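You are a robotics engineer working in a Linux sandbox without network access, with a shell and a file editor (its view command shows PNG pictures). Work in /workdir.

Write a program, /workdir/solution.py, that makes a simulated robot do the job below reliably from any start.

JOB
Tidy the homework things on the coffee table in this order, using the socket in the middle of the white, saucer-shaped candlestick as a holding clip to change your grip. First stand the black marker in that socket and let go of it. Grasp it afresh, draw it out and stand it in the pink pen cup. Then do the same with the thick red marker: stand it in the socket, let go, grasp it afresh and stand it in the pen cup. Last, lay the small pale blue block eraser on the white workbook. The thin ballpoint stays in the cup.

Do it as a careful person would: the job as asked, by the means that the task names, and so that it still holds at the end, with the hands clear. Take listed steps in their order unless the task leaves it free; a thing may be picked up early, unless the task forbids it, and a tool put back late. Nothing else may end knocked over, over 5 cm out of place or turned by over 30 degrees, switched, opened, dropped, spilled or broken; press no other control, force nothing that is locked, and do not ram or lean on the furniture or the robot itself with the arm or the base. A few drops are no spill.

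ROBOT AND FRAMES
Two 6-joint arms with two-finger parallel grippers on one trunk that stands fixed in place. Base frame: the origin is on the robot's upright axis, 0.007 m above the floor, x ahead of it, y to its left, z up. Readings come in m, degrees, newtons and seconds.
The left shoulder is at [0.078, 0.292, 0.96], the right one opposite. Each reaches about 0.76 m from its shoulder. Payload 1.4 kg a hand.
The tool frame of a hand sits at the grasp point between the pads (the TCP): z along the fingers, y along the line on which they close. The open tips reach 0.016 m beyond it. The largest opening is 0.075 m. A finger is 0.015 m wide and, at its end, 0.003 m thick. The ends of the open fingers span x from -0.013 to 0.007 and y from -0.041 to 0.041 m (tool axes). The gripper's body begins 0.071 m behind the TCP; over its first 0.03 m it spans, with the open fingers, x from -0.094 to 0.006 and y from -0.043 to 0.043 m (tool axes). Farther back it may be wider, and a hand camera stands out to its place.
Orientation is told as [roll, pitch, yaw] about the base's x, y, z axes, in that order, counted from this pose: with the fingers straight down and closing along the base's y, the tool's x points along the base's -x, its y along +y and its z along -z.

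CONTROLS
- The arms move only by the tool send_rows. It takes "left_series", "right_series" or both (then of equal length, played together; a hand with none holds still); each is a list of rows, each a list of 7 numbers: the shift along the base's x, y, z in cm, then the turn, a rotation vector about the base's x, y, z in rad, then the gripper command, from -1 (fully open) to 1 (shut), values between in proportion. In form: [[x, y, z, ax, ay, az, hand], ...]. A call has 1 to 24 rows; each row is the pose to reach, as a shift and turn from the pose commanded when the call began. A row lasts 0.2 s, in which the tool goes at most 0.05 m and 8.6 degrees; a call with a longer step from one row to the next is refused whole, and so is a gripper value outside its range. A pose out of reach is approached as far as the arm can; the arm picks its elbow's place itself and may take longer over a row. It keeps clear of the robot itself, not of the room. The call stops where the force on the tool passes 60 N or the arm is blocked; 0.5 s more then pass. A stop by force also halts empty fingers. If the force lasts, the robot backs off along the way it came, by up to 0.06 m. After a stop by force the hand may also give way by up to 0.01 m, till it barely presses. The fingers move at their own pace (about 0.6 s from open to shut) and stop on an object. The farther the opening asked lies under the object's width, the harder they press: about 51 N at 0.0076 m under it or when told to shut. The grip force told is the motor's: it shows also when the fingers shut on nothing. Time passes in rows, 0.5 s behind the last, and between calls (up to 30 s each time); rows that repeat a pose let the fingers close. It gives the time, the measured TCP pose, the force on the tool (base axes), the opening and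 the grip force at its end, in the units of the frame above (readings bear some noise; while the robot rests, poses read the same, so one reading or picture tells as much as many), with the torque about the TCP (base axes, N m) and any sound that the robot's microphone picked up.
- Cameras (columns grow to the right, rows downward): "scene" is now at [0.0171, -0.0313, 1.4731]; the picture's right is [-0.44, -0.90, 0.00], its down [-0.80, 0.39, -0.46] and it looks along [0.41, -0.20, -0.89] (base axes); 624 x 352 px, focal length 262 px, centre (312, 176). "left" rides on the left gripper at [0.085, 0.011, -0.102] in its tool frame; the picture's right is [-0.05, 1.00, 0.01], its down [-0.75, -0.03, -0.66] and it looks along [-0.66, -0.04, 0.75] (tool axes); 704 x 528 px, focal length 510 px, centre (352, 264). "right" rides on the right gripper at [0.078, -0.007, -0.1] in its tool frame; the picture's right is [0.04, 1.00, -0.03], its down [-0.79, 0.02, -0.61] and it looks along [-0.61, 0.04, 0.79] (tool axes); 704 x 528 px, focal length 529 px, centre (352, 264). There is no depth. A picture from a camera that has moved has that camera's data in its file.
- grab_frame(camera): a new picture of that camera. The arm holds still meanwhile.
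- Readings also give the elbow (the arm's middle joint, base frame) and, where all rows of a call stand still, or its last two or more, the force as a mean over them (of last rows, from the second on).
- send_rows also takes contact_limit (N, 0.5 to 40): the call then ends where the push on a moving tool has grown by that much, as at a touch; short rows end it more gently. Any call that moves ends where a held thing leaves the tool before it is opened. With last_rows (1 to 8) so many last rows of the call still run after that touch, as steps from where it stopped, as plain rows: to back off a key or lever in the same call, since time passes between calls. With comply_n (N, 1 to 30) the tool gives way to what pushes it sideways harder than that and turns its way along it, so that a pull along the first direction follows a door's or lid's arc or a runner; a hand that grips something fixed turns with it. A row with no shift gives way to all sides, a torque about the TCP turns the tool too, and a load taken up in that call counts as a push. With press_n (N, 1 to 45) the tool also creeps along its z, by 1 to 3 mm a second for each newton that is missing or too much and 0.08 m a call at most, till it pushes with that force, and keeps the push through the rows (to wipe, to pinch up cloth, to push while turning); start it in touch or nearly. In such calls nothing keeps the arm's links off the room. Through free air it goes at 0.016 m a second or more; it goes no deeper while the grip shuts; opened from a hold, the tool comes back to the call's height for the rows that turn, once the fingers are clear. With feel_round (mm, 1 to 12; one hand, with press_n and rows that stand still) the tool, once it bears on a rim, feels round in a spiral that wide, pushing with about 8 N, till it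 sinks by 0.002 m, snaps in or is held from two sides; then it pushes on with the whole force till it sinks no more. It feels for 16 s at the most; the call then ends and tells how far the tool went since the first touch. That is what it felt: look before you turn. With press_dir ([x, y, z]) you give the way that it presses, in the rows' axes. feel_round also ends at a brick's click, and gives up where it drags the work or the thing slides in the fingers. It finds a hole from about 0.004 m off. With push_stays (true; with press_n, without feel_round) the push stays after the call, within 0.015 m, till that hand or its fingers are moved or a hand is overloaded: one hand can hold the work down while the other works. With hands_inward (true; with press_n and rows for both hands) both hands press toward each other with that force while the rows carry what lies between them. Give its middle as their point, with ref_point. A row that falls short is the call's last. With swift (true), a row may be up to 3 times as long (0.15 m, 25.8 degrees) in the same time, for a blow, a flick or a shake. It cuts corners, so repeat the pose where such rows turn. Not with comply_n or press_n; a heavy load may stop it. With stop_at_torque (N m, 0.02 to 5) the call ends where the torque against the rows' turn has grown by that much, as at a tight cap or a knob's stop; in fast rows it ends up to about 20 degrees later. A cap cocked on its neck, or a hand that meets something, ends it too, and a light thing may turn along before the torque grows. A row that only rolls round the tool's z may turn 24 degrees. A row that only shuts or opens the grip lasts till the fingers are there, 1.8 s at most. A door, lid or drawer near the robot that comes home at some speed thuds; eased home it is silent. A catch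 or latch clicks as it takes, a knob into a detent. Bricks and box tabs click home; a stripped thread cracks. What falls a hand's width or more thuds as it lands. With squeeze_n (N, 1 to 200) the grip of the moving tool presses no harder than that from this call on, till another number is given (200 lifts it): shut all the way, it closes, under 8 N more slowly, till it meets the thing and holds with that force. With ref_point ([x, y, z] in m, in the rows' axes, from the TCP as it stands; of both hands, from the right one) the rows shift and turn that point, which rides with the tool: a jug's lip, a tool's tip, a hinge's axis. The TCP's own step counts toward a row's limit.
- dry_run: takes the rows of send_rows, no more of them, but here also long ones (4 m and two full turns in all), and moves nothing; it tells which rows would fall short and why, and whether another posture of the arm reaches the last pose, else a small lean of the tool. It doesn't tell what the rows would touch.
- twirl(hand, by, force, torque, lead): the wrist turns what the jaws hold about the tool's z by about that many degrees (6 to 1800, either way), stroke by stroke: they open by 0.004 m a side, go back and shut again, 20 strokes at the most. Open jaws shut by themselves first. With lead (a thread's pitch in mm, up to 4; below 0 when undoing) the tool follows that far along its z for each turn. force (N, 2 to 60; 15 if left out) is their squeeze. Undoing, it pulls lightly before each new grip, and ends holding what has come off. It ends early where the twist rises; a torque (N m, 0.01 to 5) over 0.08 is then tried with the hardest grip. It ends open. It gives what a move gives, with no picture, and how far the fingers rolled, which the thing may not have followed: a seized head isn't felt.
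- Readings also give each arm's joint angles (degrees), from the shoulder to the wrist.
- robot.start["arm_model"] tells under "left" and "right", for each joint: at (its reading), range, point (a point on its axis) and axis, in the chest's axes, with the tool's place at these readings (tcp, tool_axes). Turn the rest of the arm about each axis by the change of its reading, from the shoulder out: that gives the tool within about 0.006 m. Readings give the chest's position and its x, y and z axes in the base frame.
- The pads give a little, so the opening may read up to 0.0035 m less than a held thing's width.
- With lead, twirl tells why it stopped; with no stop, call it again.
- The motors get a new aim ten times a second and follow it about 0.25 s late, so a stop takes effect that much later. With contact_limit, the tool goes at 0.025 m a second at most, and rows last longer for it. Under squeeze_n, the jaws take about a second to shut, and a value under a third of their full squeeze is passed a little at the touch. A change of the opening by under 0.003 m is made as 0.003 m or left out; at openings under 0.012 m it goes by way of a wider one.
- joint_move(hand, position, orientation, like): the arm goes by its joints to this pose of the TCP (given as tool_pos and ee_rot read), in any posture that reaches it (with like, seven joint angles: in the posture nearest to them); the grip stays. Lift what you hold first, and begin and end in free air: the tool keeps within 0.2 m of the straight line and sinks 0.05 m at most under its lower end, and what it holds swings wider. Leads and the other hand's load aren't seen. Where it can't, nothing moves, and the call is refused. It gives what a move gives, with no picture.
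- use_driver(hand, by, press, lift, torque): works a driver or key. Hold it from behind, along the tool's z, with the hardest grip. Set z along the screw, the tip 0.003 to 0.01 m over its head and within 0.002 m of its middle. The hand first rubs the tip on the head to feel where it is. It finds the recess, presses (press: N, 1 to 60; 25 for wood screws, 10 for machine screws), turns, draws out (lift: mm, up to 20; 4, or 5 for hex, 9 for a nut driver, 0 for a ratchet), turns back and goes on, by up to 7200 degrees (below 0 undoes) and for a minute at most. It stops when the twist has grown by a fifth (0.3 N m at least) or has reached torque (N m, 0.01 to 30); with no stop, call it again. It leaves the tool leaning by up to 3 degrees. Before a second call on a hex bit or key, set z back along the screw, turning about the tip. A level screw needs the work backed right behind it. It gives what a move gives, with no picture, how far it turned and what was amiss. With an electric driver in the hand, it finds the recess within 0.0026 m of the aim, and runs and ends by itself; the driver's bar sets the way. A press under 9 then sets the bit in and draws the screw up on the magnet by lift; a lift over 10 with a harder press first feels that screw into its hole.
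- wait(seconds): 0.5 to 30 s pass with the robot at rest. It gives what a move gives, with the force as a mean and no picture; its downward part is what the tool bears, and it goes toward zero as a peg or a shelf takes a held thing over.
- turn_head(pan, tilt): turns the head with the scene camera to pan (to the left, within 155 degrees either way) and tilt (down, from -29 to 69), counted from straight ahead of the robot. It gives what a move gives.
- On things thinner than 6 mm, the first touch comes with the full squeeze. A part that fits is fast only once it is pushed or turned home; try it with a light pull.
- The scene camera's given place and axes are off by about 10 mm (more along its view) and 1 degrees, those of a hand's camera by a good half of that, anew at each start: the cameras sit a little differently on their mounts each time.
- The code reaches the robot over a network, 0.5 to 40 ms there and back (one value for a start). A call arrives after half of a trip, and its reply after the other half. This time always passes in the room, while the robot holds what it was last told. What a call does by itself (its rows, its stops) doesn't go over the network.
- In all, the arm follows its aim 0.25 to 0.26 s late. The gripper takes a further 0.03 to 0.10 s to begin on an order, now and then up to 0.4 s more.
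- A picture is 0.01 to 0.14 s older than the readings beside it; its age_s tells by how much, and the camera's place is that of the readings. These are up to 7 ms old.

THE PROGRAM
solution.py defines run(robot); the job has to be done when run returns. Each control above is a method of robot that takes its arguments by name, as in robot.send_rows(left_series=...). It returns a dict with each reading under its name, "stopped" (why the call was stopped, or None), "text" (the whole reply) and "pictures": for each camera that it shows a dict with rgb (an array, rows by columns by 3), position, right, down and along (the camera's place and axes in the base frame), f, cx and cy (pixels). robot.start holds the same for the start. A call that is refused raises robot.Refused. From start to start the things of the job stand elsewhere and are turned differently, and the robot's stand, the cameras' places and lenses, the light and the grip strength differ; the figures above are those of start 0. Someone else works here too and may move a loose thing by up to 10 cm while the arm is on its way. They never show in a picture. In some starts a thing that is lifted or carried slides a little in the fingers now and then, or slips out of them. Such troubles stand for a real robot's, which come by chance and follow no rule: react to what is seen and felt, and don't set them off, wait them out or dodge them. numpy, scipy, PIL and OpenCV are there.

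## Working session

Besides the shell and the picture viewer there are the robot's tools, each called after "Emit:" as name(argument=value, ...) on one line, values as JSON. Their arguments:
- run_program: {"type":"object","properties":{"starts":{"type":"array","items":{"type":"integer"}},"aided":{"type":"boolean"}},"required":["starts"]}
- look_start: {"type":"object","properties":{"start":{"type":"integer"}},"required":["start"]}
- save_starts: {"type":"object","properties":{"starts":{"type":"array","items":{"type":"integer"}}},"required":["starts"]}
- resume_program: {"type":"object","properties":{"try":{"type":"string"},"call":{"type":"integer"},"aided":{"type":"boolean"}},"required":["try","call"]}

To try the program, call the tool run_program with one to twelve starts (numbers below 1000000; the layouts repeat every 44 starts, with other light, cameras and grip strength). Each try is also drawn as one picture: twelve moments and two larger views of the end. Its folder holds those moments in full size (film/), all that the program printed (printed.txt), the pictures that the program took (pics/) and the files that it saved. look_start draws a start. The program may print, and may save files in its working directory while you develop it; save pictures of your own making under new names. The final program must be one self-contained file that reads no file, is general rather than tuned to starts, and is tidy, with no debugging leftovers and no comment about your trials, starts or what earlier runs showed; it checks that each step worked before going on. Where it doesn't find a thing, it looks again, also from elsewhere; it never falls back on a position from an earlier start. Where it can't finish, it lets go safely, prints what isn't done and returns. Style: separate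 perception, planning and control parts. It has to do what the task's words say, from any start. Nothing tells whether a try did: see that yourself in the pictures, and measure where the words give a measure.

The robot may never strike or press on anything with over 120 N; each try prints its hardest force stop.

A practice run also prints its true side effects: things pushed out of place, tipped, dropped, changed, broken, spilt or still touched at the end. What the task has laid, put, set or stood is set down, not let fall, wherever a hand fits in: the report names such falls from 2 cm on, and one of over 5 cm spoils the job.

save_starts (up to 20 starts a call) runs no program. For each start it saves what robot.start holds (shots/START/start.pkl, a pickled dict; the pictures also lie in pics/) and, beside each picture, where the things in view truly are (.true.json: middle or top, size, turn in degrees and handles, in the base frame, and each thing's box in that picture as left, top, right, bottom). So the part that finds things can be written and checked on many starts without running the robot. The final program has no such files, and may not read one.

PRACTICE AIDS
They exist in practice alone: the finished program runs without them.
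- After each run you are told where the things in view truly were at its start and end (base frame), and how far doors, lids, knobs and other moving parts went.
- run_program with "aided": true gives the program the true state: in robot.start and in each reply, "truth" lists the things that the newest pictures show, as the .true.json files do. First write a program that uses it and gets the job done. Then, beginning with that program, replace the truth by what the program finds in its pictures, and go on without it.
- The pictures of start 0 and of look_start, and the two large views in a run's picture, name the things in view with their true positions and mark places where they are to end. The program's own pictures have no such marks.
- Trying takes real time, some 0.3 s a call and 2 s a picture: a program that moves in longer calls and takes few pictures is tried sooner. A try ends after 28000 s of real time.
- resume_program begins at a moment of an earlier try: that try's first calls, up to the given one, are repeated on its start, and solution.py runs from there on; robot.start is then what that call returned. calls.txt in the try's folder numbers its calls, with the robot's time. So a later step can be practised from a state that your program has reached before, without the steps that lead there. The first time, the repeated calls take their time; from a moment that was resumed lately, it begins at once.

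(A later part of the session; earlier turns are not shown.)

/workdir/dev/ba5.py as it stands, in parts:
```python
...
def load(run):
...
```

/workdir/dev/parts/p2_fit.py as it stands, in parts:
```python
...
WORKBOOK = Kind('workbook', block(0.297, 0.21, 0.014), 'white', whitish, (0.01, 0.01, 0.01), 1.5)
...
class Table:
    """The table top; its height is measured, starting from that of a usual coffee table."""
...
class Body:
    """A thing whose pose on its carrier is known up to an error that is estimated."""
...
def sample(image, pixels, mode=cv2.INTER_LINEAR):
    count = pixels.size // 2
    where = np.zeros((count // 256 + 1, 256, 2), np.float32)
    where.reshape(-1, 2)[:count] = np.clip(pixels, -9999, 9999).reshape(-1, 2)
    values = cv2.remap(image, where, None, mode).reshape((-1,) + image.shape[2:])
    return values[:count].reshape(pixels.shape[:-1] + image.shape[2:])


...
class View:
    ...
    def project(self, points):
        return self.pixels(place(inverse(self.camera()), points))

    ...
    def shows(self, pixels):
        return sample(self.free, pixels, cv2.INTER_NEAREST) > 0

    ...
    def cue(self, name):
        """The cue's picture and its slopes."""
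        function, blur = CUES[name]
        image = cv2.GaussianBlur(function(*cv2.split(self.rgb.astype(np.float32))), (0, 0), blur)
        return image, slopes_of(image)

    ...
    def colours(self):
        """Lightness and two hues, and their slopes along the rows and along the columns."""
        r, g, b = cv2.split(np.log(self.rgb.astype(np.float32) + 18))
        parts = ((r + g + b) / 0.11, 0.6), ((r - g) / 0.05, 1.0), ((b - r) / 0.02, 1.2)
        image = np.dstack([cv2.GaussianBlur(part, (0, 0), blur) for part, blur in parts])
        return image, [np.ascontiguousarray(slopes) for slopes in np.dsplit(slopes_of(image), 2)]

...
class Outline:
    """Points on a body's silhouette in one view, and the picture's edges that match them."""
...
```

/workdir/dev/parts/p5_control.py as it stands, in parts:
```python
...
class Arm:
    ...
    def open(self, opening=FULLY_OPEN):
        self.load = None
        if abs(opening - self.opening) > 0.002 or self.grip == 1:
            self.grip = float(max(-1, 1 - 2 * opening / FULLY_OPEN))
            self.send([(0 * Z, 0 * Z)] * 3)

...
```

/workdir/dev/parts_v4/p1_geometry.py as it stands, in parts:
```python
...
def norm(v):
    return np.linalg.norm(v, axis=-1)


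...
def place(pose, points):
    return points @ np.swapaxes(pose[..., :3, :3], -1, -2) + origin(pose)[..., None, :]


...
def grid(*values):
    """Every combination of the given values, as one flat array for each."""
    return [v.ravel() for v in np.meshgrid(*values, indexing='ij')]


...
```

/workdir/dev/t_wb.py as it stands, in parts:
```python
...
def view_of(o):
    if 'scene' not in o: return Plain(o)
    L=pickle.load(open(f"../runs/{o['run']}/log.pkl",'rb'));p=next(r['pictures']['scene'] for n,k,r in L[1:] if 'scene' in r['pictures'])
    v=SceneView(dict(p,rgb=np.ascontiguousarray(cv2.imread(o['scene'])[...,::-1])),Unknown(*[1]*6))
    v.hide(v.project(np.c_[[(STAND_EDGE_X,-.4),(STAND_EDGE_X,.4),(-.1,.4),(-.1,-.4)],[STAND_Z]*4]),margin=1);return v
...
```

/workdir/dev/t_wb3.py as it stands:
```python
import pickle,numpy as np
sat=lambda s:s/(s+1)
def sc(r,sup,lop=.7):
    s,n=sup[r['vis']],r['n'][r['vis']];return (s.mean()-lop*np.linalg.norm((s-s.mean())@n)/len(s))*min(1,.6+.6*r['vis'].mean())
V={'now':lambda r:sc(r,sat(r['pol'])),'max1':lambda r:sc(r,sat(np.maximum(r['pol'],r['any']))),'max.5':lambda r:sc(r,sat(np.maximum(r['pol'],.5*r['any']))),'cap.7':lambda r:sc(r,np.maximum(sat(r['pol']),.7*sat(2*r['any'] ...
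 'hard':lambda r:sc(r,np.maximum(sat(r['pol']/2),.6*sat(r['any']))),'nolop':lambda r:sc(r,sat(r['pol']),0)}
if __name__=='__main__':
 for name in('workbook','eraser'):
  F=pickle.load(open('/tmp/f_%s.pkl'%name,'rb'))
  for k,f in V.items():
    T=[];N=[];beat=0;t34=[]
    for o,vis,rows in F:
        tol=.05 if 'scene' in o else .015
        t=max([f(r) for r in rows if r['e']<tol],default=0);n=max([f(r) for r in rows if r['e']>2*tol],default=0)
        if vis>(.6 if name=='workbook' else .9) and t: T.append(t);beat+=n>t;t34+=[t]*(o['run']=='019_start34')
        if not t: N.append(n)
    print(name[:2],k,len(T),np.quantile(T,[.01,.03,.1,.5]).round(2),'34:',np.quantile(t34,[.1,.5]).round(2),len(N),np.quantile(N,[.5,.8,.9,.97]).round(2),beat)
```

View /workdir/dev/m.png

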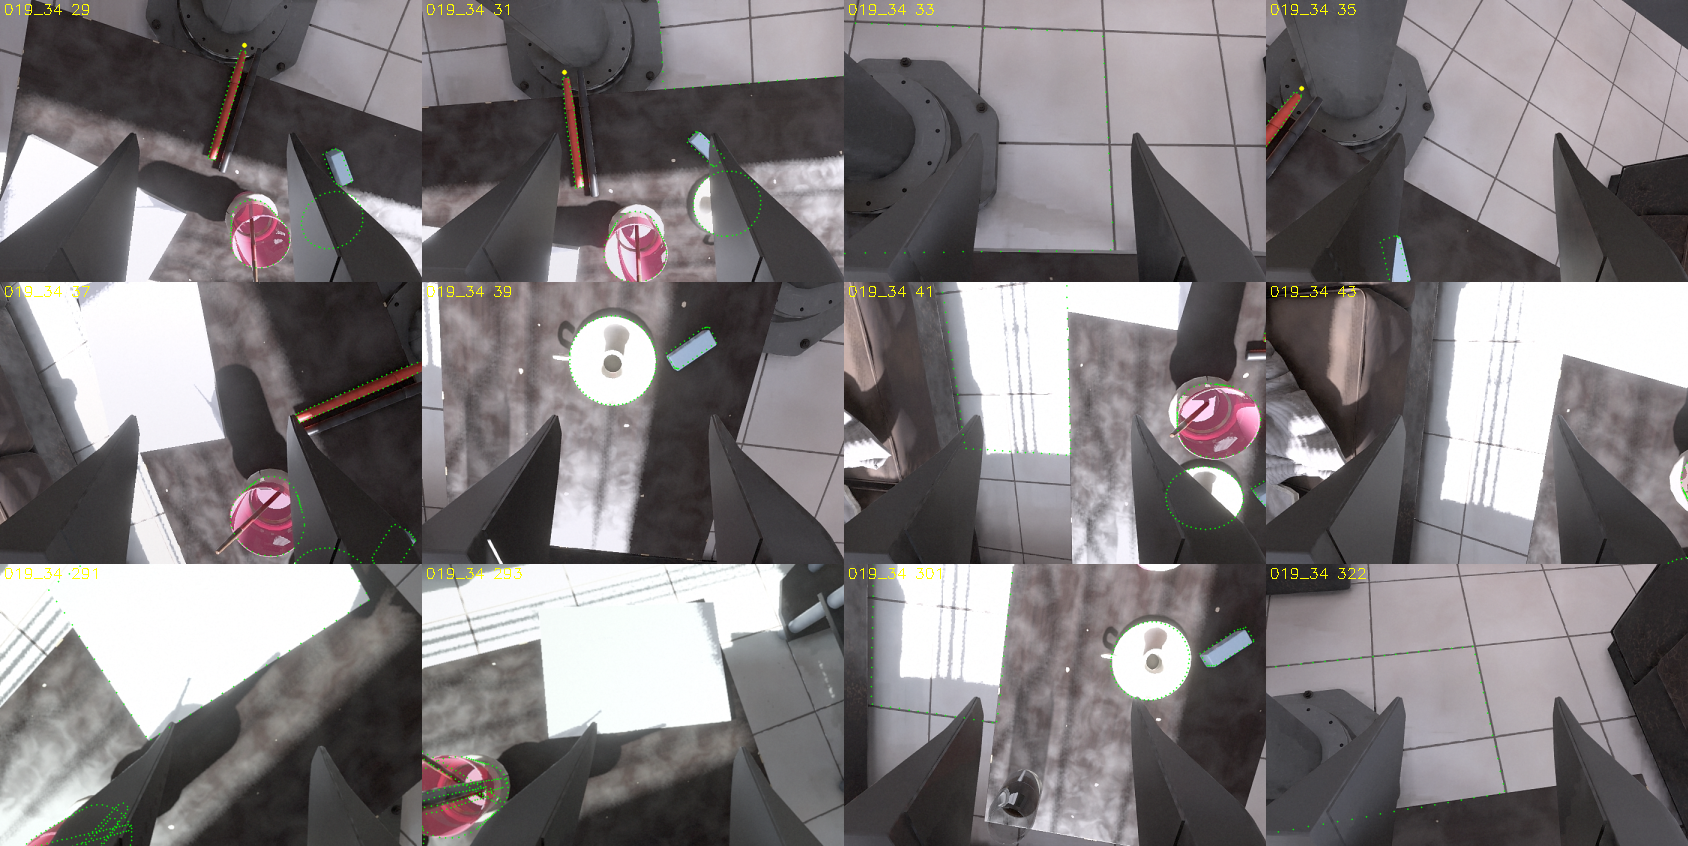

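```bash
cd /workdir/dev && cat parts/p4_plan.py
```

```text
# ======================================================================================
# Planning, 1: free space, routes and viewpoints
# ======================================================================================

RANDOM = np.random.default_rng(0)
FINGERS_DOWN = turn(np.pi * Y)
FINGERTIP = np.array([0.005, 0.0, 0.0155])
ENOUGH = 0.012  # clearance or reach margin beyond which a plan gets no better
EXPLORED_RADIUS, CLUTTER_HEIGHT = 0.25, 0.15  # farther from the known things, others may stand

# The hand as balls (x, y, z, radius) in mm; a finger's y counts from its pad. Fingertips and
# loads are meant to touch things, so their balls are smaller by ENOUGH.
FINGER_BALLS = np.array([(2, 1.5, 13, -10), (0, 3, -2, -8), (-16, 3, -2, -8), (0, 6, -22, 4),
                         (-34, 5, -24, 5), (-2, 11, -48, 13), (-32, 9, -50, 13), (-60, 6, -48, 12),
                         (-85, 6, -60, 13), (-4, 13, -72, 14), (-45, 10, -72, 14)]) / 1000
BODY_BALLS = np.array([(x, y, -88, 24) for x in (-76, -44, -12) for y in (-25, 25)]
                      + [(-44, 0, z, 43) for z in (-115, -155, -190)] + [(40, 0, -115, 18)]) / 1000
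WRIST_MOTOR = np.array([(-45, 0, 0), (-72, 0, 0), (-50, 0, -40)]) / 1000  # in the flange's axes
LINK_RADIUS = 0.04


class Space:
    """The room that one arm has, with its present load and a given opening."""

    def __init__(self, arm, world, opening=None, without=(), loaded=True, other_stays=False):
        self.linkage, self.floor = arm.linkage(), world.table.height()
        self.explored = KDTree(np.reshape(world.supported + list(world.last_place.values()), (-1, 3))[:, :2])
        self.capsules = world.capsules(without) + [(0 * Z, 0.85 * Z, 0.09)]
        self.capsules.append((*(np.outer([-0.4, 0.4], Y) + [STAND_EDGE_X - 0.03, 0, STAND_Z - 0.06]), 0.045))
        joints = arm.other.joints() if other_stays else parked(arm.other.side)
        other = [origin(f) for f in arm.other.linkage().frames(joints)[1:]]
        self.capsules += [(a, b, 0.065) for a, b in zip(other, other[1:])]
        finger = FINGER_BALLS + [0, (arm.opening if opening is None else opening) / 2, 0, 0]
        balls = [finger, finger * [1, -1, 1, 1], BODY_BALLS, np.r_[origin(arm.mount()), 0.022]]
        load = arm.load
        self.leeway = 0.07 if load else 0.4
        if load and loaded:
            extent = load.kind.extent()
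            spine = np.outer(np.linspace(-0.5, 0.5, 15), np.eye(3)[extent.argmax()] * np.ptp(extent))
            middle = (load.kind.corners.min(0) + load.kind.corners.max(0)) / 2
            balls.append(np.c_[place(load.local(), spine + middle), np.full(15, extent.min() / 2 - ENOUGH)])
        self.balls = np.vstack(balls)

    def clearance(self, q):
        _, elbow, wrist, flange, tool = self.linkage.frames(q)
        forearm = np.linspace(origin(elbow), origin(wrist), 5, axis=-2)
        centres = np.concatenate([place(tool, self.balls[:, :3]), place(flange, WRIST_MOTOR), forearm], -2)
        height = centres[..., 2] - self.floor
        explored = EXPLORED_RADIUS - self.explored.query(centres[..., :2])[0]
        distance = np.clip(explored, height - CLUTTER_HEIGHT, height)
        for a, b, radius in self.capsules:
            distance = np.minimum(distance, segment_distance(centres, a, b) - radius)
        return (distance - np.r_[self.balls[:, 3], [LINK_RADIUS] * 8]).min(-1)

    def ease(self, *stages, enough=ENOUGH):
        """For stacks of tool poses: the least of reach margin and clearance over the stages."""
        def least(*stages):
            joints = [self.linkage.joints(poses) for poses in stages]
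            ease = np.min([np.minimum(self.linkage.margin(q) * 2, enough) for q in joints], 0)
            for q in joints:
                hopeful = ease > -0.001
                if hopeful.any():
                    ease[hopeful] = np.minimum(ease[hopeful], self.clearance(q[hopeful]))
            return ease

        return in_batches(least, *(poses.reshape(-1, 4, 4) for poses in stages)).reshape(stages[0].shape[:-2])

    def route(self, start, goal):
        """Joint waypoints of a short way that keeps well clear, and its least clearance."""
        best = np.linspace(start, goal, 4)
        for count, spread in ((1, 0), (120, 1.0), (60, 0.4), (60, 0.2)):
            paths = np.repeat(best[None], count, 0)
            if spread == 1.0:
                paths[1:, 1:3] = start + times(RANDOM.uniform([0, 0.6], [0.4, 1], (count - 1, 2)), goal - start)
                paths[1:, 1:3] += times(RANDOM.uniform(0, 1, (count - 1, 2)), np.array([0, -35, 25, 10, 0, 0]) * DEG)
            noise = RANDOM.normal(0, np.array([5, 7, 9, 9, 6, 6]) * DEG, (count - 1, 2, 6))
            paths[1:, 1:3] += spread * noise * RANDOM.uniform(0.1, 1, (count - 1, 1, 1))
            q = np.linspace(paths[:, :-1], paths[:, 1:], 10, axis=2).reshape(count, -1, 6)
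            steps = norm(np.gradient(q, axis=1) * [0.5, 0.5, 0.4, 0.25, 0.2, 0.12])
            clearance = self.clearance(q)
            tight = np.maximum(0.055 - clearance, 0) / 0.02
            strained = np.maximum(0.004 - self.linkage.margin(q), 0) / 0.002
            hand = origin(self.linkage.tool(q))
            astray = np.maximum(segment_distance(hand, hand[0, 0], hand[0, -1]) - self.leeway, 0) / 0.03
            cost = (steps * (1 + tight ** 4 + strained ** 2 + astray ** 2)).sum(1)
            best, least = paths[cost.argmin()], clearance[cost.argmin()].min()
            if count == 1 and cost[0] < 1.1 * steps.sum():
                break
        return best[1:], least


def viewpoints(arm, world, points, distances, tilts, count=5000):
    """Reachable joint poses whose picture would show the points.

    Gives the joints, the camera poses and the share of the points in plain view.
    """
    view = arm.blank_view()
    roomy = cv2.erode(view.free, np.ones((25, 25)), borderValue=0)
    middle = (points.min(0) + points.max(0)) / 2
    lean = times(np.tan(RANDOM.uniform(*tilts, count) * DEG), heading(RANDOM.uniform(0, 7, count)))
    ray = unit(lean - Z)
    aim = view.rays(view.centre + RANDOM.uniform([-110, -190], [110, 10], (count, 2)))
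    cameras = (shift(middle - times(RANDOM.uniform(*distances, count), ray)) @ swing(-Z, ray) @ FINGERS_DOWN
               @ turn(times(RANDOM.uniform(-np.pi, np.pi, count), Z)) @ swing(aim, Z))
    tools = cameras @ inverse(arm.mount())
    usable = Space(arm, world).ease(tools, enough=0.05) > 0.03
    cameras, tools = cameras[usable], tools[usable]
    if not len(tools):
        raise OutOfSight('no viewpoint is in reach')
    shown = sample(roomy, view.pixels(place(inverse(cameras), points)), cv2.INTER_NEAREST) > 0
    if CUP in world.things:
        cup = world.things[CUP].position()
        sight = np.linspace(points[None], origin(cameras)[:, None], 12)
        behind = (segment_distance(sight, cup + 0.03 * Z, cup + 0.1 * Z) < 0.05).any(0)
        shown &= ~behind | (norm((points - cup) * LEVEL) < 0.07) & (points[:, 2] > cup[2] + 0.04)
    return arm.joints_for(tools), cameras, shown.mean(-1)


def outskirts(body):
    """Points on and just round a resting thing: what a good picture of it shows."""
    base = footing(body)
    corners = place(inverse(base), body.corners())
    low, high = corners.min(0) - 0.015 * LEVEL, corners.max(0) + 0.015 * LEVEL
    return place(base, np.stack(grid(*[np.linspace(*ends) for ends in zip(low, high, (4, 3, 2))]), -1))


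def plan_view(arm, world, points, distances=(0.22, 0.42), tilts=(0, 35), unlike=()):
    """Joints for a near, steep view of the points, from another side than the views `unlike`."""
    q, cameras, shown = viewpoints(arm, world, points, distances, tilts)
    offset = origin(cameras) - points.mean(0)
    merit = 6 * shown - 3 * norm(offset) + 3 * unit(offset)[:, 2] - 0.12 * norm(q - arm.joints())
    novelty = 0.35
    for view in unlike:
        novelty = np.minimum(novelty, norm(unit(offset) - unit(origin(view.camera()) - points.mean(0))))
    return q[(merit + 4 * novelty).argmax()]


def plan_calibration(arm, world, count):
    """Views of the candlestick and the cup from postures that differ as much as possible."""
    points = np.vstack([world.things[CANDLESTICK].corners()[::2], world.things[CUP].corners()[::8]])
    q, _, shown = viewpoints(arm, world, points, (0.25, 0.48), (0, 42), count=12000)
    q = q[shown >= min(0.9, np.quantile(shown, 0.7))]
    chosen = [q[norm(q - arm.joints()).argmin()]]
    while len(chosen) < count:
        gaps = norm((q[:, None] - chosen) * [1.5, 1.5, 1.2, 1, 1, 0.45]).min(1)
        chosen.append(q[gaps.argmax()])
    tours = np.array([[chosen[0], *rest] for rest in itertools.permutations(chosen[1:])])
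    return tours[abs(np.diff(tours, axis=1)).max(-1).sum(1).argmin()]


def parked(side):
    return np.array([SIDES[side] * 48, 22, 108, 38, 0, 0]) * DEG


# ======================================================================================
# Planning, 2: grips and places
# ======================================================================================

class Grips:
    """Tool poses in a thing's frame, how much each is disliked, and each one's ease later on."""

    def __init__(self, poses, dislike):
        self.poses, self.dislike = poses, dislike
        self.later = {side: np.full(len(poses), ENOUGH) for side in SIDES}


def pen_grip(height, slant, pad):
    """The tool's pose on a pen that rises along z from the origin; slant 0 is from above."""
    return shift(times(height, Z)) @ turn(times(np.pi - slant, Y)) @ turn(np.pi * Z) @ shift(-pad)


def lying_grips(pen, end, height, slant, bank):
    """Grips on a lying pen, in its footing; height counts from the plain (1) or cap end (-1)."""
    pad = FINGERTIP - pen.radius * (times(np.cos(slant), X) + times(np.sin(slant), Z))
    upright = pen_grip(height, slant, pad)
    lying = turn(times((1 - end) * np.pi / 2, Z)) @ pen.rest @ shift(-pen.length / 2 * Z)
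    return lying @ turn(times(bank, Z)) @ upright, upright


def socket_stances(world):
    """Poses for the lower end of a pen in the socket, and how much each is disliked."""
    leans = np.vstack([0 * X] + [tilt * DEG * heading(np.arange(6) * 60 * DEG) for tilt in (3, 6)])
    lean, spin = grid(np.arange(len(leans)), np.arange(0, 360, 6) * DEG)
    floor = world.things[CANDLESTICK].position() + SOCKET_FLOOR * Z
    return shift(floor) @ turn(leans[lean]) @ turn(times(spin, Z)), 0.05 * norm(leans[lean])


def socket_ease(space, tools):
    return space.ease(tools, shift(0.1 * Z) @ tools, shift(0.025 * Z) @ tools @ shift(-0.05 * Z))


def plan_socket_stance(arm, world):
    """How to stand the held marker in the socket, counted from the candlestick's middle."""
    stances, dislike = socket_stances(world)
    tools = stances @ arm.load.grip()
    ease = socket_ease(Space(arm, world, 0.06, loaded=False), tools)
    merit = ease - dislike - 0.0005 * abs(arm.joints_for(tools)[:, 5])
    return shift(-world.things[CANDLESTICK].position()) @ stances[merit.argmax()]


def grips_for_socket(arms, world, pen):
    """Grips on a lying marker from which the hand can turn it upright and see its lower end."""
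    heights = np.arange(pen.length - 0.095, pen.length - 0.044, 0.01)
    slants = np.arange(50, 81, 6) * DEG
    bank, height, slant = grid(np.array([-9, 0, 9]) * DEG, heights, slants)
    poses, upright = lying_grips(pen, 1, height, slant, bank)
    grips = Grips(poses, 0.012 * abs(bank) + 0.03 * (slant - 63 * DEG) ** 2
                  + 0.04 * abs(height - heights[1]))
    stances, dislike = socket_stances(world)
    for side, arm in arms.items():
        space = Space(arm, world, 0.06, without=[pen])
        tools = stances @ upright[:len(heights) * len(slants), None]
        grips.later[side] = np.tile((socket_ease(space, tools) - dislike).max(1), 3)
    return grips


def grips_for_carrying(kind):
    """Grips from above on a lying marker, or on the eraser by its sides or by its ends."""
    if kind is ERASER:
        way, slant, bank = grid(np.arange(8), np.arange(-48, 49, 12) * DEG, np.arange(-18, 19, 9) * DEG)
        yaw, off = np.c_[grid([0, np.pi], [-0.014, 0, 0.014]), grid([-np.pi / 2, np.pi / 2], 0)][:, way]
        by_ends = way >= 6
        bank = np.where(by_ends, 0.4 * bank, bank)
        poses = (shift(0.007 * Z + times(off, X)) @ turn(times(yaw, Z)) @ turn(times(bank, X))
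                 @ turn(times(slant, Y)) @ FINGERS_DOWN @ shift([0.002, 0, -0.015]))
        return Grips(poses, 0.15 * abs(off) + 0.004 * abs(slant) + 0.016 * abs(bank) + 0.003 * by_ends)
    end, off, slant = grid([1, -1], np.arange(-0.045, 0.061, 0.015), np.arange(39, 100, 5) * DEG)
    return Grips(lying_grips(kind, end, kind.length / 2 + off, slant, 0)[0],
                 0.04 * abs(off) + 0.008 * (slant - 75 * DEG) ** 2)


def lowering_ease(space, tools):
    return space.ease(tools, shift(0.05 * Z) @ tools)


def workbook_spots(world):
    """Footings for the eraser well inside the workbook, and how much each is disliked."""
    x, y, yaw = grid(np.linspace(-0.09, 0.09, 7), np.linspace(-0.05, 0.05, 5), np.arange(0, 360, 20) * DEG)
    spots = shift(np.c_[x, y, 0 * x + WORKBOOK.extent()[2]]) @ turn(times(yaw, Z))
    return footing(world.things[WORKBOOK]) @ spots, 0.06 * np.hypot(x, 1.5 * y)


def grips_for_workbook(arms, world):
    grips = grips_for_carrying(ERASER)
    spots, dislike = workbook_spots(world)
    for side, arm in arms.items():
        space = Space(arm, world, 0.045, without=[ERASER, WORKBOOK])
        grips.later[side] = (lowering_ease(space, spots[::5] @ grips.poses[:, None]) - dislike[::5]).max(1)
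    return grips


def plan_laying(arm, world, spots, dislike, without=()):
    """The best (merit, footing, grip) to lay the load down at one of these footings."""
    grips = [arm.load.kind.rest @ turn(roll * Z) @ inverse(arm.load.local()) for roll in (0, np.pi)]
    grip = min(grips, key=lambda grip: grip[2, 2])
    ease = lowering_ease(Space(arm, world, arm.opening + 0.02, without, loaded=False), spots @ grip)
    merit = ease - dislike - 0.0005 * norm(arm.joints_for(spots @ grip) - arm.joints())
    return merit.max(), spots[merit.argmax()], grip


def pick_opening(world, kind, grip):
    """Wide for tolerance, but narrow where the fingers lean sideways or pass close to a neighbour."""
    if kind is ERASER:
        return np.where(abs(grip[..., 0, 1]) > 0.5, FULLY_OPEN, 0.045)
    middle = world.things[kind].position()
    gap = min(segment_distance(middle, a, b) - radius for a, b, radius in world.capsules([kind]))
    wide = np.minimum(2 * gap - 0.014, 0.036 - 0.05 * abs(grip[..., 2, 1]))
    return (np.maximum(wide, 0.023) + 0.025 * abs(grip[..., 0, 1])).round(3)


def pick_merits(arm, world, kind, footings, grips):
    """For each footing and grip, how good it is to pick the thing up so with this arm."""
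    later, openings = grips.later[arm.side], pick_opening(world, kind, grips.poses)
    merits = np.full((len(footings), len(later)), -1.0)
    for opening in np.unique(openings[later > 0]):
        these = (later > 0) & (openings == opening)
        ease = lowering_ease(Space(arm, world, opening, without=[kind]), footings[:, None] @ grips.poses[these])
        merits[:, these] = np.minimum(ease, later[these]) + 0.2 * (ease + later[these] - 2 * ENOUGH)
    return merits - grips.dislike - 0.001 * (not arm.calibration.done)


def plan_pick(arms, world, kind, grips):
    """The best (merit, arm, grip) for a thing as it lies."""
    here = footing(world.things[kind])[None]
    options = [(pick_merits(arm, world, kind, here, grips)[0], arm) for arm in arms.values()]
    merits, arm = max(options, key=lambda option: option[0].max())
    return merits.max(), arm, grips.poses[merits.argmax()]


def room_at(world, kind, footings):
    """How far the other things are from the middle line of one that lies at these footings."""
    spine = place(footings, np.outer(np.linspace(-0.5, 0.5, 11), kind.extent().max() * X) + 0.008 * Z)
    return np.min([segment_distance(spine, a, b) - r for a, b, r in world.capsules([kind])], (0, 2))


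def askew(world, kind, grips, skew, bank):
    """These grips with the hand rolled round the pen, and turned so that the shutting fingers turn the pen."""
    pivots = shift(origin(grips.poses) * X + origin(kind.rest))
    turns = pivots @ turn(skew * Z) @ turn(bank * X) @ inverse(pivots)
    cramped = np.maximum(0.025 - room_at(world, kind, footing(world.things[kind]) @ turns), 0)
    return Grips(turns @ grips.poses, grips.dislike + 0.008 * abs(skew) + 0.1 * bank ** 2 + cramped * bool(skew))


def free_spots(world, kind, count):
    """Footings clear of the other things, between places where the table is known to bear."""
    borne = np.vstack([world.supported, world.things[CANDLESTICK].corners()])
    hull = cv2.convexHull(borne[:, :2].astype(np.float32))
    tries = RANDOM.uniform(hull.min((0, 1)), hull.max((0, 1)), (30 * count, 2))
    inside = np.array([cv2.pointPolygonTest(hull, tuple(p), True) for p in tries]) > 0.005
    centres = np.c_[tries[inside], np.full(inside.sum(), world.table.height())]
    spots = shift(centres) @ turn(times(RANDOM.uniform(-np.pi, np.pi, len(centres)), Z))
    room = room_at(world, kind, spots)
    roomy = np.argsort(-np.minimum(room, 0.025), kind='stable')[:count]
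    return spots[roomy], room[roomy]


def plan_relay(arms, world, kind, grips):
    """How to lay a thing on its way to where one of the wanted grips is in reach.

    Gives the merit, the arm, the grip to pick with, and the footing and grip to lay with.
    """
    spots, room = free_spots(world, kind, 250 if kind is ERASER else 700)
    carrying = grips_for_carrying(kind)
    turns = zip(*grid(np.arange(-40, 41, 8) * DEG, np.arange(-14, 15, 7) * DEG))
    picking = [carrying] if kind is ERASER else [askew(world, kind, carrying, *angles) for angles in turns]
    here = np.array([[pick_merits(arm, world, kind, footing(world.things[kind])[None], way)[0] for way in picking]
                     for arm in arms.values()])
    there = np.array([pick_merits(arm, world, kind, spots, carrying) for arm in arms.values()])
    there = np.minimum(there, room[:, None] - 0.012)
    onward = np.max([pick_merits(arm, world, kind, spots, grips) for arm in arms.values()], (0, 2))[:, None]
    second_leg = np.minimum(there, np.minimum(there, onward).max(1, keepdims=True)).max((0, 2))[:, None]
    onward = np.maximum(onward, second_leg - 0.005) + 0.03 * np.minimum(room[:, None] - 0.05, 0)
    stages = np.broadcast_arrays(here.max(1, keepdims=True), there, onward)
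    merits = 0.8 * np.min(stages, 0) + 0.2 * np.mean(stages, 0)
    side, spot, grip = np.unravel_index(merits.argmax(), merits.shape)
    way = picking[here[side, :, grip].argmax()]
    return merits.max(), list(arms.values())[side], way.poses[grip], spots[spot], carrying.poses[grip]


def cup_stances(world, pen, count=6):
    """Poses for a pen's lower end in the cup, clear of wall and other pens, and their dislike."""
    foot_way, foot_out, top_way, top_out = grid(np.arange(12) * 30 * DEG, [0.003, 0.007, 0.0105],
                                                np.arange(18) * 20 * DEG, [0.005, 0.011, 0.017])
    foot = times(foot_out, heading(foot_way)) + CUP_FLOOR * Z
    lean = unit(times(top_out, heading(top_way)) + CUP_TOP * Z - foot)
    stances = shift(world.things[CUP].position() + foot) @ swing(Z, lean)
    spine = place(stances, np.outer(np.linspace(0.006, 0.23, 30), Z))
    room = np.minimum(CUP_FLOOR_RADIUS + 0.002 - foot_out, CUP_TOP_RADIUS - 0.01 - top_out) - pen.radius
    for other in world.pens_in(CUP):
        distance = segment_distance(spine, *pen_ends(other.pose(), other.kind)).min(1)
        room = np.minimum(room, distance - pen.radius - other.kind.radius)
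    dislike = 0.01 * np.arccos(lean[:, 2]) - room
    best = [np.where(top_way == way, dislike, 1).argmin() for way in np.unique(top_way)]
    best = sorted(best, key=lambda i: dislike[i])[:count]
    stance, spin = grid(best, np.arange(0, 360, 12) * DEG)
    return stances[stance] @ turn(times(spin, Z)), 1.5 * (dislike[stance] - dislike.min())


CUP_HOVER = CUP_TOP + 0.025


def cup_ease(arm, world, pen, stances, grip):
    space = Space(arm, world, 0.035, without=[pen, CUP], loaded=False)
    return space.ease(stances @ shift(CUP_HOVER * Z) @ grip, stances @ grip)


def plan_cup_stance(arm, world):
    """How to stand the held marker in the cup, counted from the cup's middle."""
    stances, dislike = cup_stances(world, arm.load.kind)
    ease = cup_ease(arm, world, arm.load.kind, stances, arm.load.grip())
    merit = ease - dislike - 0.0005 * norm(arm.joints_for(stances @ arm.load.grip()) - arm.joints())
    return shift(-world.things[CUP].position()) @ stances[merit.argmax()]


def lower_end(body):
    """The frame at a standing pen's lower end, with z up along the pen."""
    low, high = pen_ends(body.pose(), body.kind)
    return shift(low) @ swing(Z, unit(high - low))


def plan_regrasp(arms, world, pen):
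    """The best (merit, arm, grip) near the top of the pen in the socket, with the cup in mind."""
    slants = np.array([-55, -40, -25, -12, 0, 10, 20, 32, 44, 56, 66]) * DEG
    hides_end = np.exp(-((slants - 38 * DEG) / (14 * DEG)) ** 2) + 1.2 * (slants < 0)
    upright = pen_grip(pen.length - 0.026 + 0 * slants, slants, np.array([-0.004, 0, 0.004]))
    grips = turn(times(np.arange(0, 360, 10) * DEG, Z)) @ upright[:, None]
    foot = lower_end(world.things[pen])
    stances, dislike = cup_stances(world, pen)
    options = []
    for arm in arms.values():
        later = (cup_ease(arm, world, pen, stances, upright[:, None]) - dislike).max(1)[:, None]
        space = Space(arm, world, 0.045, without=[pen])
        now = space.ease(foot @ grips, foot @ grips @ shift(-0.06 * Z), shift(origin(foot) + 0.06 * Z) @ grips)
        twist = norm(arm.joints_for(foot @ grips)[..., 4:])
        merits = (0.8 * np.minimum(now, later) + 0.1 * (now + later) - 0.0005 * twist
                  - (0.005 * hides_end + 0.001 * abs(slants - 10 * DEG))[:, None]
                  - 0.002 * (not arm.calibration.done))
        options.append((merits.max(), arm, grips.reshape(-1, 4, 4)[merits.argmax()]))
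    return max(options, key=lambda option: option[0])
```

```bash
cd /workdir/dev && cat parts/p5_control.py; sed -n 215,300p ../runs/019_start34/trace.txt | grep -v "check(" | head -70
```

```text
# ======================================================================================
# Control
# ======================================================================================

class Setback(Exception):
    """A step did not go as planned; the job looks again and decides what to do."""


class OutOfSight(Setback):
    """A place cannot be looked at."""


class Arm:
    """Moves one arm in true coordinates, allowing for its calibration and its joints' friction."""

    FRICTION_LAG = np.array([0.19, 0.72, 0.22, 0.25, 0.36, 0.26]) * DEG + BACKLASH

    def __init__(self, robot, side):
        self.robot, self.side, self.calibration = robot, side, Calibration(side)
        self.other = self.load = self.lost = None
        self.grip = -1.0
        self.told_joints, self.backlash, self.lag = np.zeros((3, 6))
        self.note(robot.start)
        self.look(robot.start['pictures'].get(side))

    def note(self, reply):
        rotation = Rotation.from_euler('xyz', reply[self.side + '_ee_rot'], degrees=True)
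        told = frame(rotation.as_matrix(), reply[self.side + '_tool_pos']) @ FINGERS_DOWN
        before, self.told_joints = self.told_joints, self.calibration.nominal.joints(told)
        self.backlash = np.clip(self.backlash + before - self.told_joints, -BACKLASH, BACKLASH)
        self.opening = reply[self.side + '_gripper_width']

    def linkage(self):
        return self.calibration.linkage()

    def offset(self, told):
        """How far the joints truly are from these readings, apart from their backlash."""
        calibration = self.calibration
        return calibration.joint_error.value + self.view.slack.value + calibration.nominal.droop(told)

    def readings_for(self, joints):
        return joints - self.offset(joints - self.offset(joints))

    def joints(self):
        return self.told_joints + self.offset(self.told_joints) + self.backlash

    def joints_for(self, poses):
        return self.linkage().joints(poses)

    def pose(self):
        return self.linkage().tool(self.joints())

    def mount(self):
        return self.view.mount()

    def look(self, picture=None):
        picture = picture or self.robot.grab_frame(camera=self.side)['pictures'][self.side]
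        self.view = HandView(picture, self.calibration, self.told_joints, self.backlash, self.opening)
        return self.masked(self.view) if self.calibration.done else self.view

    def masked(self, view):
        view.hide_hand()
        if self.load:
            view.hide(Outline(self.load, view).pixels, margin=3)
        return view

    def blank_view(self):
        """The latest view with only the hand, as it is now, masked: for planning the next."""
        view = copy.copy(self.view)
        view.opening = self.opening
        return self.masked(view)

    def send(self, changes):
        """Play rows, each given as a shift and a rotation vector from where the call begins."""
        rows = [[*map(float, np.r_[100 * moved, turned]), self.grip] for moved, turned in changes]
        try:
            reply = self.robot.send_rows(**{self.side + '_series': rows})
        except self.robot.Refused as refusal:
            raise Setback(f'a move was refused: {refusal}') from refusal
        self.note(reply)
        if self.load and self.opening < 0.006:
            self.lost, self.load = (self.load.kind, origin(self.pose() @ self.load.local())), None
            raise Setback(f'the {self.lost[0].name} slipped out of the fingers')
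        if reply['stopped']:
            raise Setback(f"the {self.side} arm stopped: {reply['stopped']}")

    def follow(self, waypoints, pace=1.0):
        """Go through joint waypoints; the command leads each joint by its friction lag."""
        corners = self.readings_for(np.vstack([self.joints(), waypoints]))
        fine = np.linspace(corners[:-1], corners[1:], 40, axis=1).reshape(-1, 6)
        poses = self.calibration.nominal.tool(fine)
        steps = inverse(poses[:-1]) @ poses[1:]
        rows = np.r_[0, np.cumsum(np.maximum(norm(origin(steps)) / 0.025, norm(turn_of(steps)) / (5 * DEG)))]
        eased = np.interp(np.linspace(0, 1, int(rows[-1] / pace) + 3), [0, 0.2, 0.8, 1], [0, 0.13, 0.87, 1])
        path = np.transpose([np.interp(eased * rows[-1], rows, column) for column in fine.T])
        commands = [path[0] + self.lag]
        for before, q in zip(path, path[1:]):
            self.lag = np.clip(self.lag + 12 * (q - before), -self.FRICTION_LAG, self.FRICTION_LAG)
            commands.append(q + self.lag)
        commands.append(commands[-1])
        for first in range(0, len(commands) - 1, 24):
            part = self.calibration.nominal.tool(commands[first:first + 25])
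            self.play(part)
            if norm(origin(part[-1] - self.calibration.nominal.tool(self.told_joints))) > 0.035:
                self.play(part[::-1])
                raise Setback(f'the {self.side} arm was held up on its way')

    def play(self, poses):
        """Command these poses in turn; the first stands for the present command."""
        self.send(zip(origin(poses[1:] - poses[0]), turn_of(poses[1:] @ inverse(poses[0]))))

    def glide(self, goal, pace=0.5):
        """Go in a straight line."""
        start = self.pose()
        part = np.linspace(0, 1, 7)[1:]
        poses = turn(times(part, turn_of(goal @ inverse(start)))) @ start
        poses[:, :3, 3] = origin(start) + times(part, origin(goal) - origin(start))
        self.follow(self.joints_for(poses), pace)

    def approach(self, goal, way, gaps):
        """Go to a pose by stops at these distances before it; no joint that bears weight reverses."""
        for gap in gaps:
            if dot(origin(goal) - origin(self.pose()), way) > gap + 0.001:
                self.glide(shift(-gap * way) @ goal)

    def descend_to(self, goal):
        """Come to a pose from above, as the arm does most exactly."""
        if self.joints_for(goal)[1] < self.joints()[1] + 0.7 * DEG:
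            self.glide(shift(0.03 * Z) @ goal)
        self.approach(goal, -Z, [0.006])
        self.glide(goal)

    def inch(self, offset):
        """A short step that the joints' friction has already been taken up for."""
        joints = np.linspace(self.joints(), self.joints_for(shift(offset) @ self.pose()), 3)
        self.play(self.calibration.nominal.tool(self.readings_for(joints)))

    def touch_down(self, goal, beyond, way=-Z):
        """Go on till the tool or its load is borne; gives how far beyond the goal that was."""
        def depth():
            return dot(origin(self.pose()) - origin(goal), way)

        self.glide(shift(0.002 * way) @ self.pose())
        pressed = 0.0
        while depth() < beyond:
            before = depth()
            step = 0.003 if pressed > 0.002 else np.clip(0.3 * abs(before), 0.003, 0.009)
            astray = origin(self.pose()) - origin(goal) - before * way
            self.inch(step * way - np.clip(0.4 * astray, -0.001, 0.001))
            pressed = max(0.0, min(pressed, 0.0022) + step - (depth() - before) - 0.0003)
            if pressed > 0.003 and step < 0.004:
                reached = depth()
                if not self.load:
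                    self.inch(-pressed * way)
                return min(reached, beyond)
        return np.inf

    def open(self, opening=FULLY_OPEN):
        self.load = None
        if abs(opening - self.opening) > 0.002 or self.grip == 1:
            self.grip = float(max(-1, 1 - 2 * opening / FULLY_OPEN))
            self.send([(0 * Z, 0 * Z)] * 3)

    def grasp(self, kind, pose):
        """Shut the fingers on a thing at this pose and note how it sits between them."""
        before, self.grip = self.opening, 1.0
        self.send([(0 * Z, 0 * Z)] * 4)
        held = inverse(self.pose()) @ pose
        width = kind.extent()[abs(held[1, :3]).argmax()]
        if not width - 0.007 < self.opening < width + 0.006:
            self.open(before)
            raise Setback(f'the fingers did not shut on the {kind.name}')
        if isinstance(kind, Pen):
            along = unit(axis(held, 2) * [1, 0, 1])
            middle = origin(swing(axis(held, 2), along) @ held) * [1, 0, 1]
            held = frame(np.transpose([np.cross(Y, along), Y, along]), middle)
        self.load = Held(kind, held)
324     detect(workbook [0.12 0.25 0.43] 0.1200) -> None
329     detect(workbook [ 0.42 -0.1   0.43] 0.2000) -> workbook:0.72
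331     detect(workbook [ 0.49 -0.22  0.43] 0.1200) -> None
335     detect(workbook [0.32 0.3  0.43] 0.2000) -> None
337     detect(workbook [0.61 0.05 0.43] 0.2000) -> None
339     detect(workbook [0.56 0.25 0.43] 0.2000) -> workbook:0.55
342     detect(workbook [0.75 0.15 0.43] 0.1200) -> None
342  advance_eraser() !! the workbook is not to be found
342   find(workbook) -> False
344     detect(workbook [0.75 0.15 0.43] 0.2000) -> None
344    glance(workbook)
348     detect(workbook [0.41 0.11 0.42] 0.5000) -> None
351     detect(workbook [ 0.25 -0.03  0.43] 0.2000) -> None
355     detect(workbook [0.2  0.14 0.43] 0.2000) -> None
358     detect(workbook [ 0.42 -0.1   0.43] 0.2000) -> workbook:0.45
360     detect(workbook [ 0.48 -0.22  0.43] 0.1200) -> None
363     detect(workbook [0.32 0.3  0.43] 0.2000) -> None
365     detect(workbook [0.61 0.05 0.43] 0.2000) -> None
367     detect(workbook [0.56 0.25 0.43] 0.2000) -> workbook:0.57
369     detect(workbook [0.75 0.18 0.43] 0.1200) -> workbook:0.59
372     detect(workbook [0.74 0.09 0.43] 0.1200) -> workbook:0.48
374     detect(workbook [0.75 0.2  0.43] 0.1200) -> workbook:0.47
376     detect(workbook [0.74 0.12 0.43] 0.1200) -> workbook:0.53
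376  advance_eraser() !! the workbook is not to be found
376   find(workbook) -> False
378     detect(workbook [0.73 0.05 0.43] 0.2000) -> workbook:0.52
380     detect(workbook [0.75 0.2  0.43] 0.1200) -> None
380    glance(workbook)
384     detect(workbook [0.41 0.11 0.42] 0.5000) -> None
387     detect(workbook [ 0.25 -0.03  0.43] 0.2000) -> None
391     detect(workbook [0.2  0.14 0.43] 0.2000) -> None
394     detect(workbook [ 0.42 -0.1   0.43] 0.2000) -> workbook:0.59
396     detect(workbook [ 0.48 -0.22  0.43] 0.1200) -> None
399     detect(workbook [0.32 0.3  0.43] 0.2000) -> None
401     detect(workbook [0.61 0.05 0.43] 0.2000) -> workbook:0.47
403     detect(workbook [ 0.72 -0.01  0.43] 0.1200) -> None
405     detect(workbook [0.56 0.25 0.43] 0.2000) -> workbook:0.51
407     detect(workbook [0.75 0.14 0.43] 0.1200) -> None
407  advance_eraser() !! the workbook is not to be found
407   find(workbook) -> False
409     detect(workbook [0.75 0.14 0.43] 0.2000) -> workbook:0.47
411     detect(workbook [0.74 0.1  0.43] 0.1200) -> None
411    glance(workbook)
414     detect(workbook [0.41 0.11 0.42] 0.5000) -> None
416     detect(workbook [ 0.25 -0.03  0.43] 0.2000) -> None
419     detect(workbook [0.2  0.14 0.43] 0.2000) -> None
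423     detect(workbook [ 0.42 -0.1   0.43] 0.2000) -> workbook:0.58
426     detect(workbook [ 0.49 -0.23  0.43] 0.1200) -> None
429     detect(workbook [0.32 0.3  0.43] 0.2000) -> None
```

```bash
cd /workdir/dev && export OMP_NUM_THREADS=1 && cat > t_wb6.py <<'E'
from t_wb import *
from t_wb3 import sc,sat
F=pickle.load(open('/tmp/f_workbook.pkl','rb'))
t=Table();t.error.value[0]=-.43
def crossings(v,P,inset,th):
    c=np.array([(1,1),(-1,1),(-1,-1),(1,-1)])*(np.array([.297,.21])/2-inset);c=np.c_[c,[.014]*4]
    ring=np.linspace(c,np.roll(c,-1,0),200,axis=1).reshape(-1,3);u=v.project(place(P,ring));d=sample(v.cue('dark')[0],u)
    line=(ndimage.white_tophat(d,11,mode='wrap')>th)&(ndimage.minimum_filter1d(v.shows(u),11,mode='wrap'))
    return ndimage.label(line)[1]
for o,vis,rows in F:
    v=view_of(o)
    for r in rows:
        O=Outline(Body(WORKBOOK,t,r['P'],[0]*6),v);im=v.colours()[0]
        k=.5 if 'scene' in o else 1
        a=sample(im,O.pixels-6*k*O.normals);b=sample(im,O.pixels+8*k*O.normals)
        r['step']=norm(ndimage.uniform_filter1d(a-b,5,axis=0,mode='wrap'))
        r['x']=min(crossings(v,r['P'],.008,1.5),crossings(v,r['P'],.015,1.5))
        r['x3']=min(crossings(v,r['P'],.008,3),crossings(v,r['P'],.015,3))
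        g=np.stack(grid(np.linspace(-.135,.135,136),np.linspace(-.092,.092,93),.014),-1);u=v.project(place(r['P'],g));sh=v.shows(u)
        s=norm(sample(v.cue('dark')[1],u))[sh]
        r['rough']=[(s>th).mean() if len(s) else 1 for th in (.3,.5,.8,1.2)]
pickle.dump(F,open('/tmp/g_workbook.pkl','wb'))
E
time python3 t_wb6.py; cat > t_wb7.py <<'E'
import pickle,numpy as np
from t_wb3 import sat
np.set_printoptions(precision=3,suppress=True,linewidth=200)
F=pickle.load(open('/tmp/g_workbook.pkl','rb'))
def sc(r,sup,lop=.7):
    s,n=sup[r['vis']],r['n'][r['vis']];return (s.mean()-lop*np.linalg.norm((s-s.mean())@n)/len(s))
v0=lambda r:min(1,.6+.6*r['vis'].mean());v1=lambda r:min(1,.3+r['vis'].mean())
mx=lambda r:np.maximum(r['pol'],r['any'])
T=[r for o,vi,rows in F for r in rows if r['e']<.015 and vi>.6 and 'scene' not in o];N=[r for o,vi,rows in F for r in rows if r['e']>.12 and sc(r,sat(mx(r)),0)*v0(r)>.5 and 'scene' not in o]
for j in range(4): print('rough',j,np.quantile([r['rough'][j] for r in T],[.5,.8,.9,.97,.99]),np.quantile([r['rough'][j] for r in N],[.01,.03,.1,.2,.5]))
for j in('x','x3'): print(j,np.bincount([r[j] for r in T]),np.bincount([r[j] for r in N]))
V2={'now':lambda r:sc(r,sat(r['pol']))*v0(r),
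'max lop0':lambda r:sc(r,sat(mx(r)),0)*v1(r),
'step':lambda r:sc(r,sat(np.minimum(mx(r),r['step']/2)),0)*v1(r),
'step lop.3':lambda r:sc(r,sat(np.minimum(mx(r),r['step']/2)),.3)*v1(r),
'pol rough':lambda r:sc(r,sat(r['pol']),0)*v1(r)-min(.2,4*r['rough'][2]),
'now rough':lambda r:sc(r,sat(r['pol']))*v0(r)+.15-min(.25,5*r['rough'][2]),
'now1 rough':lambda r:sc(r,sat(r['pol']))*v1(r)+.15-min(.25,5*r['rough'][2]),
'max rough':lambda r:sc(r,sat(mx(r)),0)*v1(r)-min(.2,4*r['rough'][2]),
'max lop rough':lambda r:sc(r,sat(mx(r)))*v1(r)-min(.2,4*r['rough'][2]),
'max x3':lambda r:sc(r,sat(mx(r)),0)*v1(r)-.1*min(r['x3'],2),
}
for k,f in V2.items():
    T=[];N=[];beat=0;t34=[]
    for o,vi,rows in F:
        if 'scene' in o: continue
        t=max([f(r) for r in rows if r['e']<.015],default=0);n=max([f(r) for r in rows if r['e']>.12],default=0)
        if vi>.6 and t: T.append(t);beat+=n>t;t34+=[t]*(o['run']=='019_start34')
        N.append(n)
    print('%-14s'%k,len(T),np.quantile(T,[.01,.03,.1,.5]),'34:',np.quantile(t34,[.1,.5]),len(N),np.quantile(N,[.8,.9,.97,.99,1]),beat)
E
python3 t_wb7.py
```

```text
rough 0 [0.317 0.36  0.398 0.463 0.495] [0.03  0.049 0.094 0.161 0.242]
rough 1 [0.227 0.271 0.297 0.334 0.358] [0.025 0.039 0.073 0.111 0.162]
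rough 2 [0.108 0.148 0.173 0.199 0.218] [0.008 0.024 0.054 0.077 0.122]
rough 3 [0.041 0.061 0.079 0.101 0.114] [0.004 0.014 0.037 0.056 0.087]
x [329  73  27  17   8   1   2   2] [ 3 30 44 56 55 45 29 22 13 15  4  8  5  2  6  2  0  1  0  0  1]
x3 [373  57  21   7   0   1] [15 61 78 64 67 32 17  2  2  1  2]
now            367 [0.428 0.503 0.65  0.836] 34: [0.401 0.435] 864 [0.257 0.35  0.528 0.59  0.754] 0
max lop0       367 [0.613 0.684 0.79  0.883] 34: [0.612 0.68 ] 864 [0.451 0.525 0.641 0.684 0.803] 0
step           367 [0.61  0.672 0.774 0.88 ] 34: [0.606 0.652] 864 [0.408 0.478 0.56  0.617 0.65 ] 0
step lop.3     367 [0.564 0.627 0.745 0.874] 34: [0.555 0.596] 864 [0.367 0.427 0.519 0.57  0.629] 0
pol rough      367 [0.434 0.475 0.531 0.648] 34: [0.503 0.516] 864 [0.145 0.234 0.375 0.417 0.53 ] 0
now rough      367 [0.418 0.491 0.56  0.74 ] 34: [0.484 0.509] 864 [0.161 0.259 0.433 0.5   0.715] 0
now1 rough     367 [0.41  0.488 0.559 0.736] 34: [0.482 0.509] 864 [0.153 0.238 0.386 0.453 0.608] 0
max rough      367 [0.498 0.538 0.612 0.692] 34: [0.583 0.621] 864 [0.264 0.331 0.448 0.51  0.603] 0
max lop rough  367 [0.394 0.461 0.55  0.678] 34: [0.437 0.499] 864 [0.159 0.252 0.392 0.448 0.601] 0
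max x3         367 [0.574 0.629 0.702 0.874] 34: [0.612 0.68 ] 864 [0.307 0.391 0.485 0.558 0.646] 0
real	0m35.288s
user	0m34.604s
sys	0m0.566s
```

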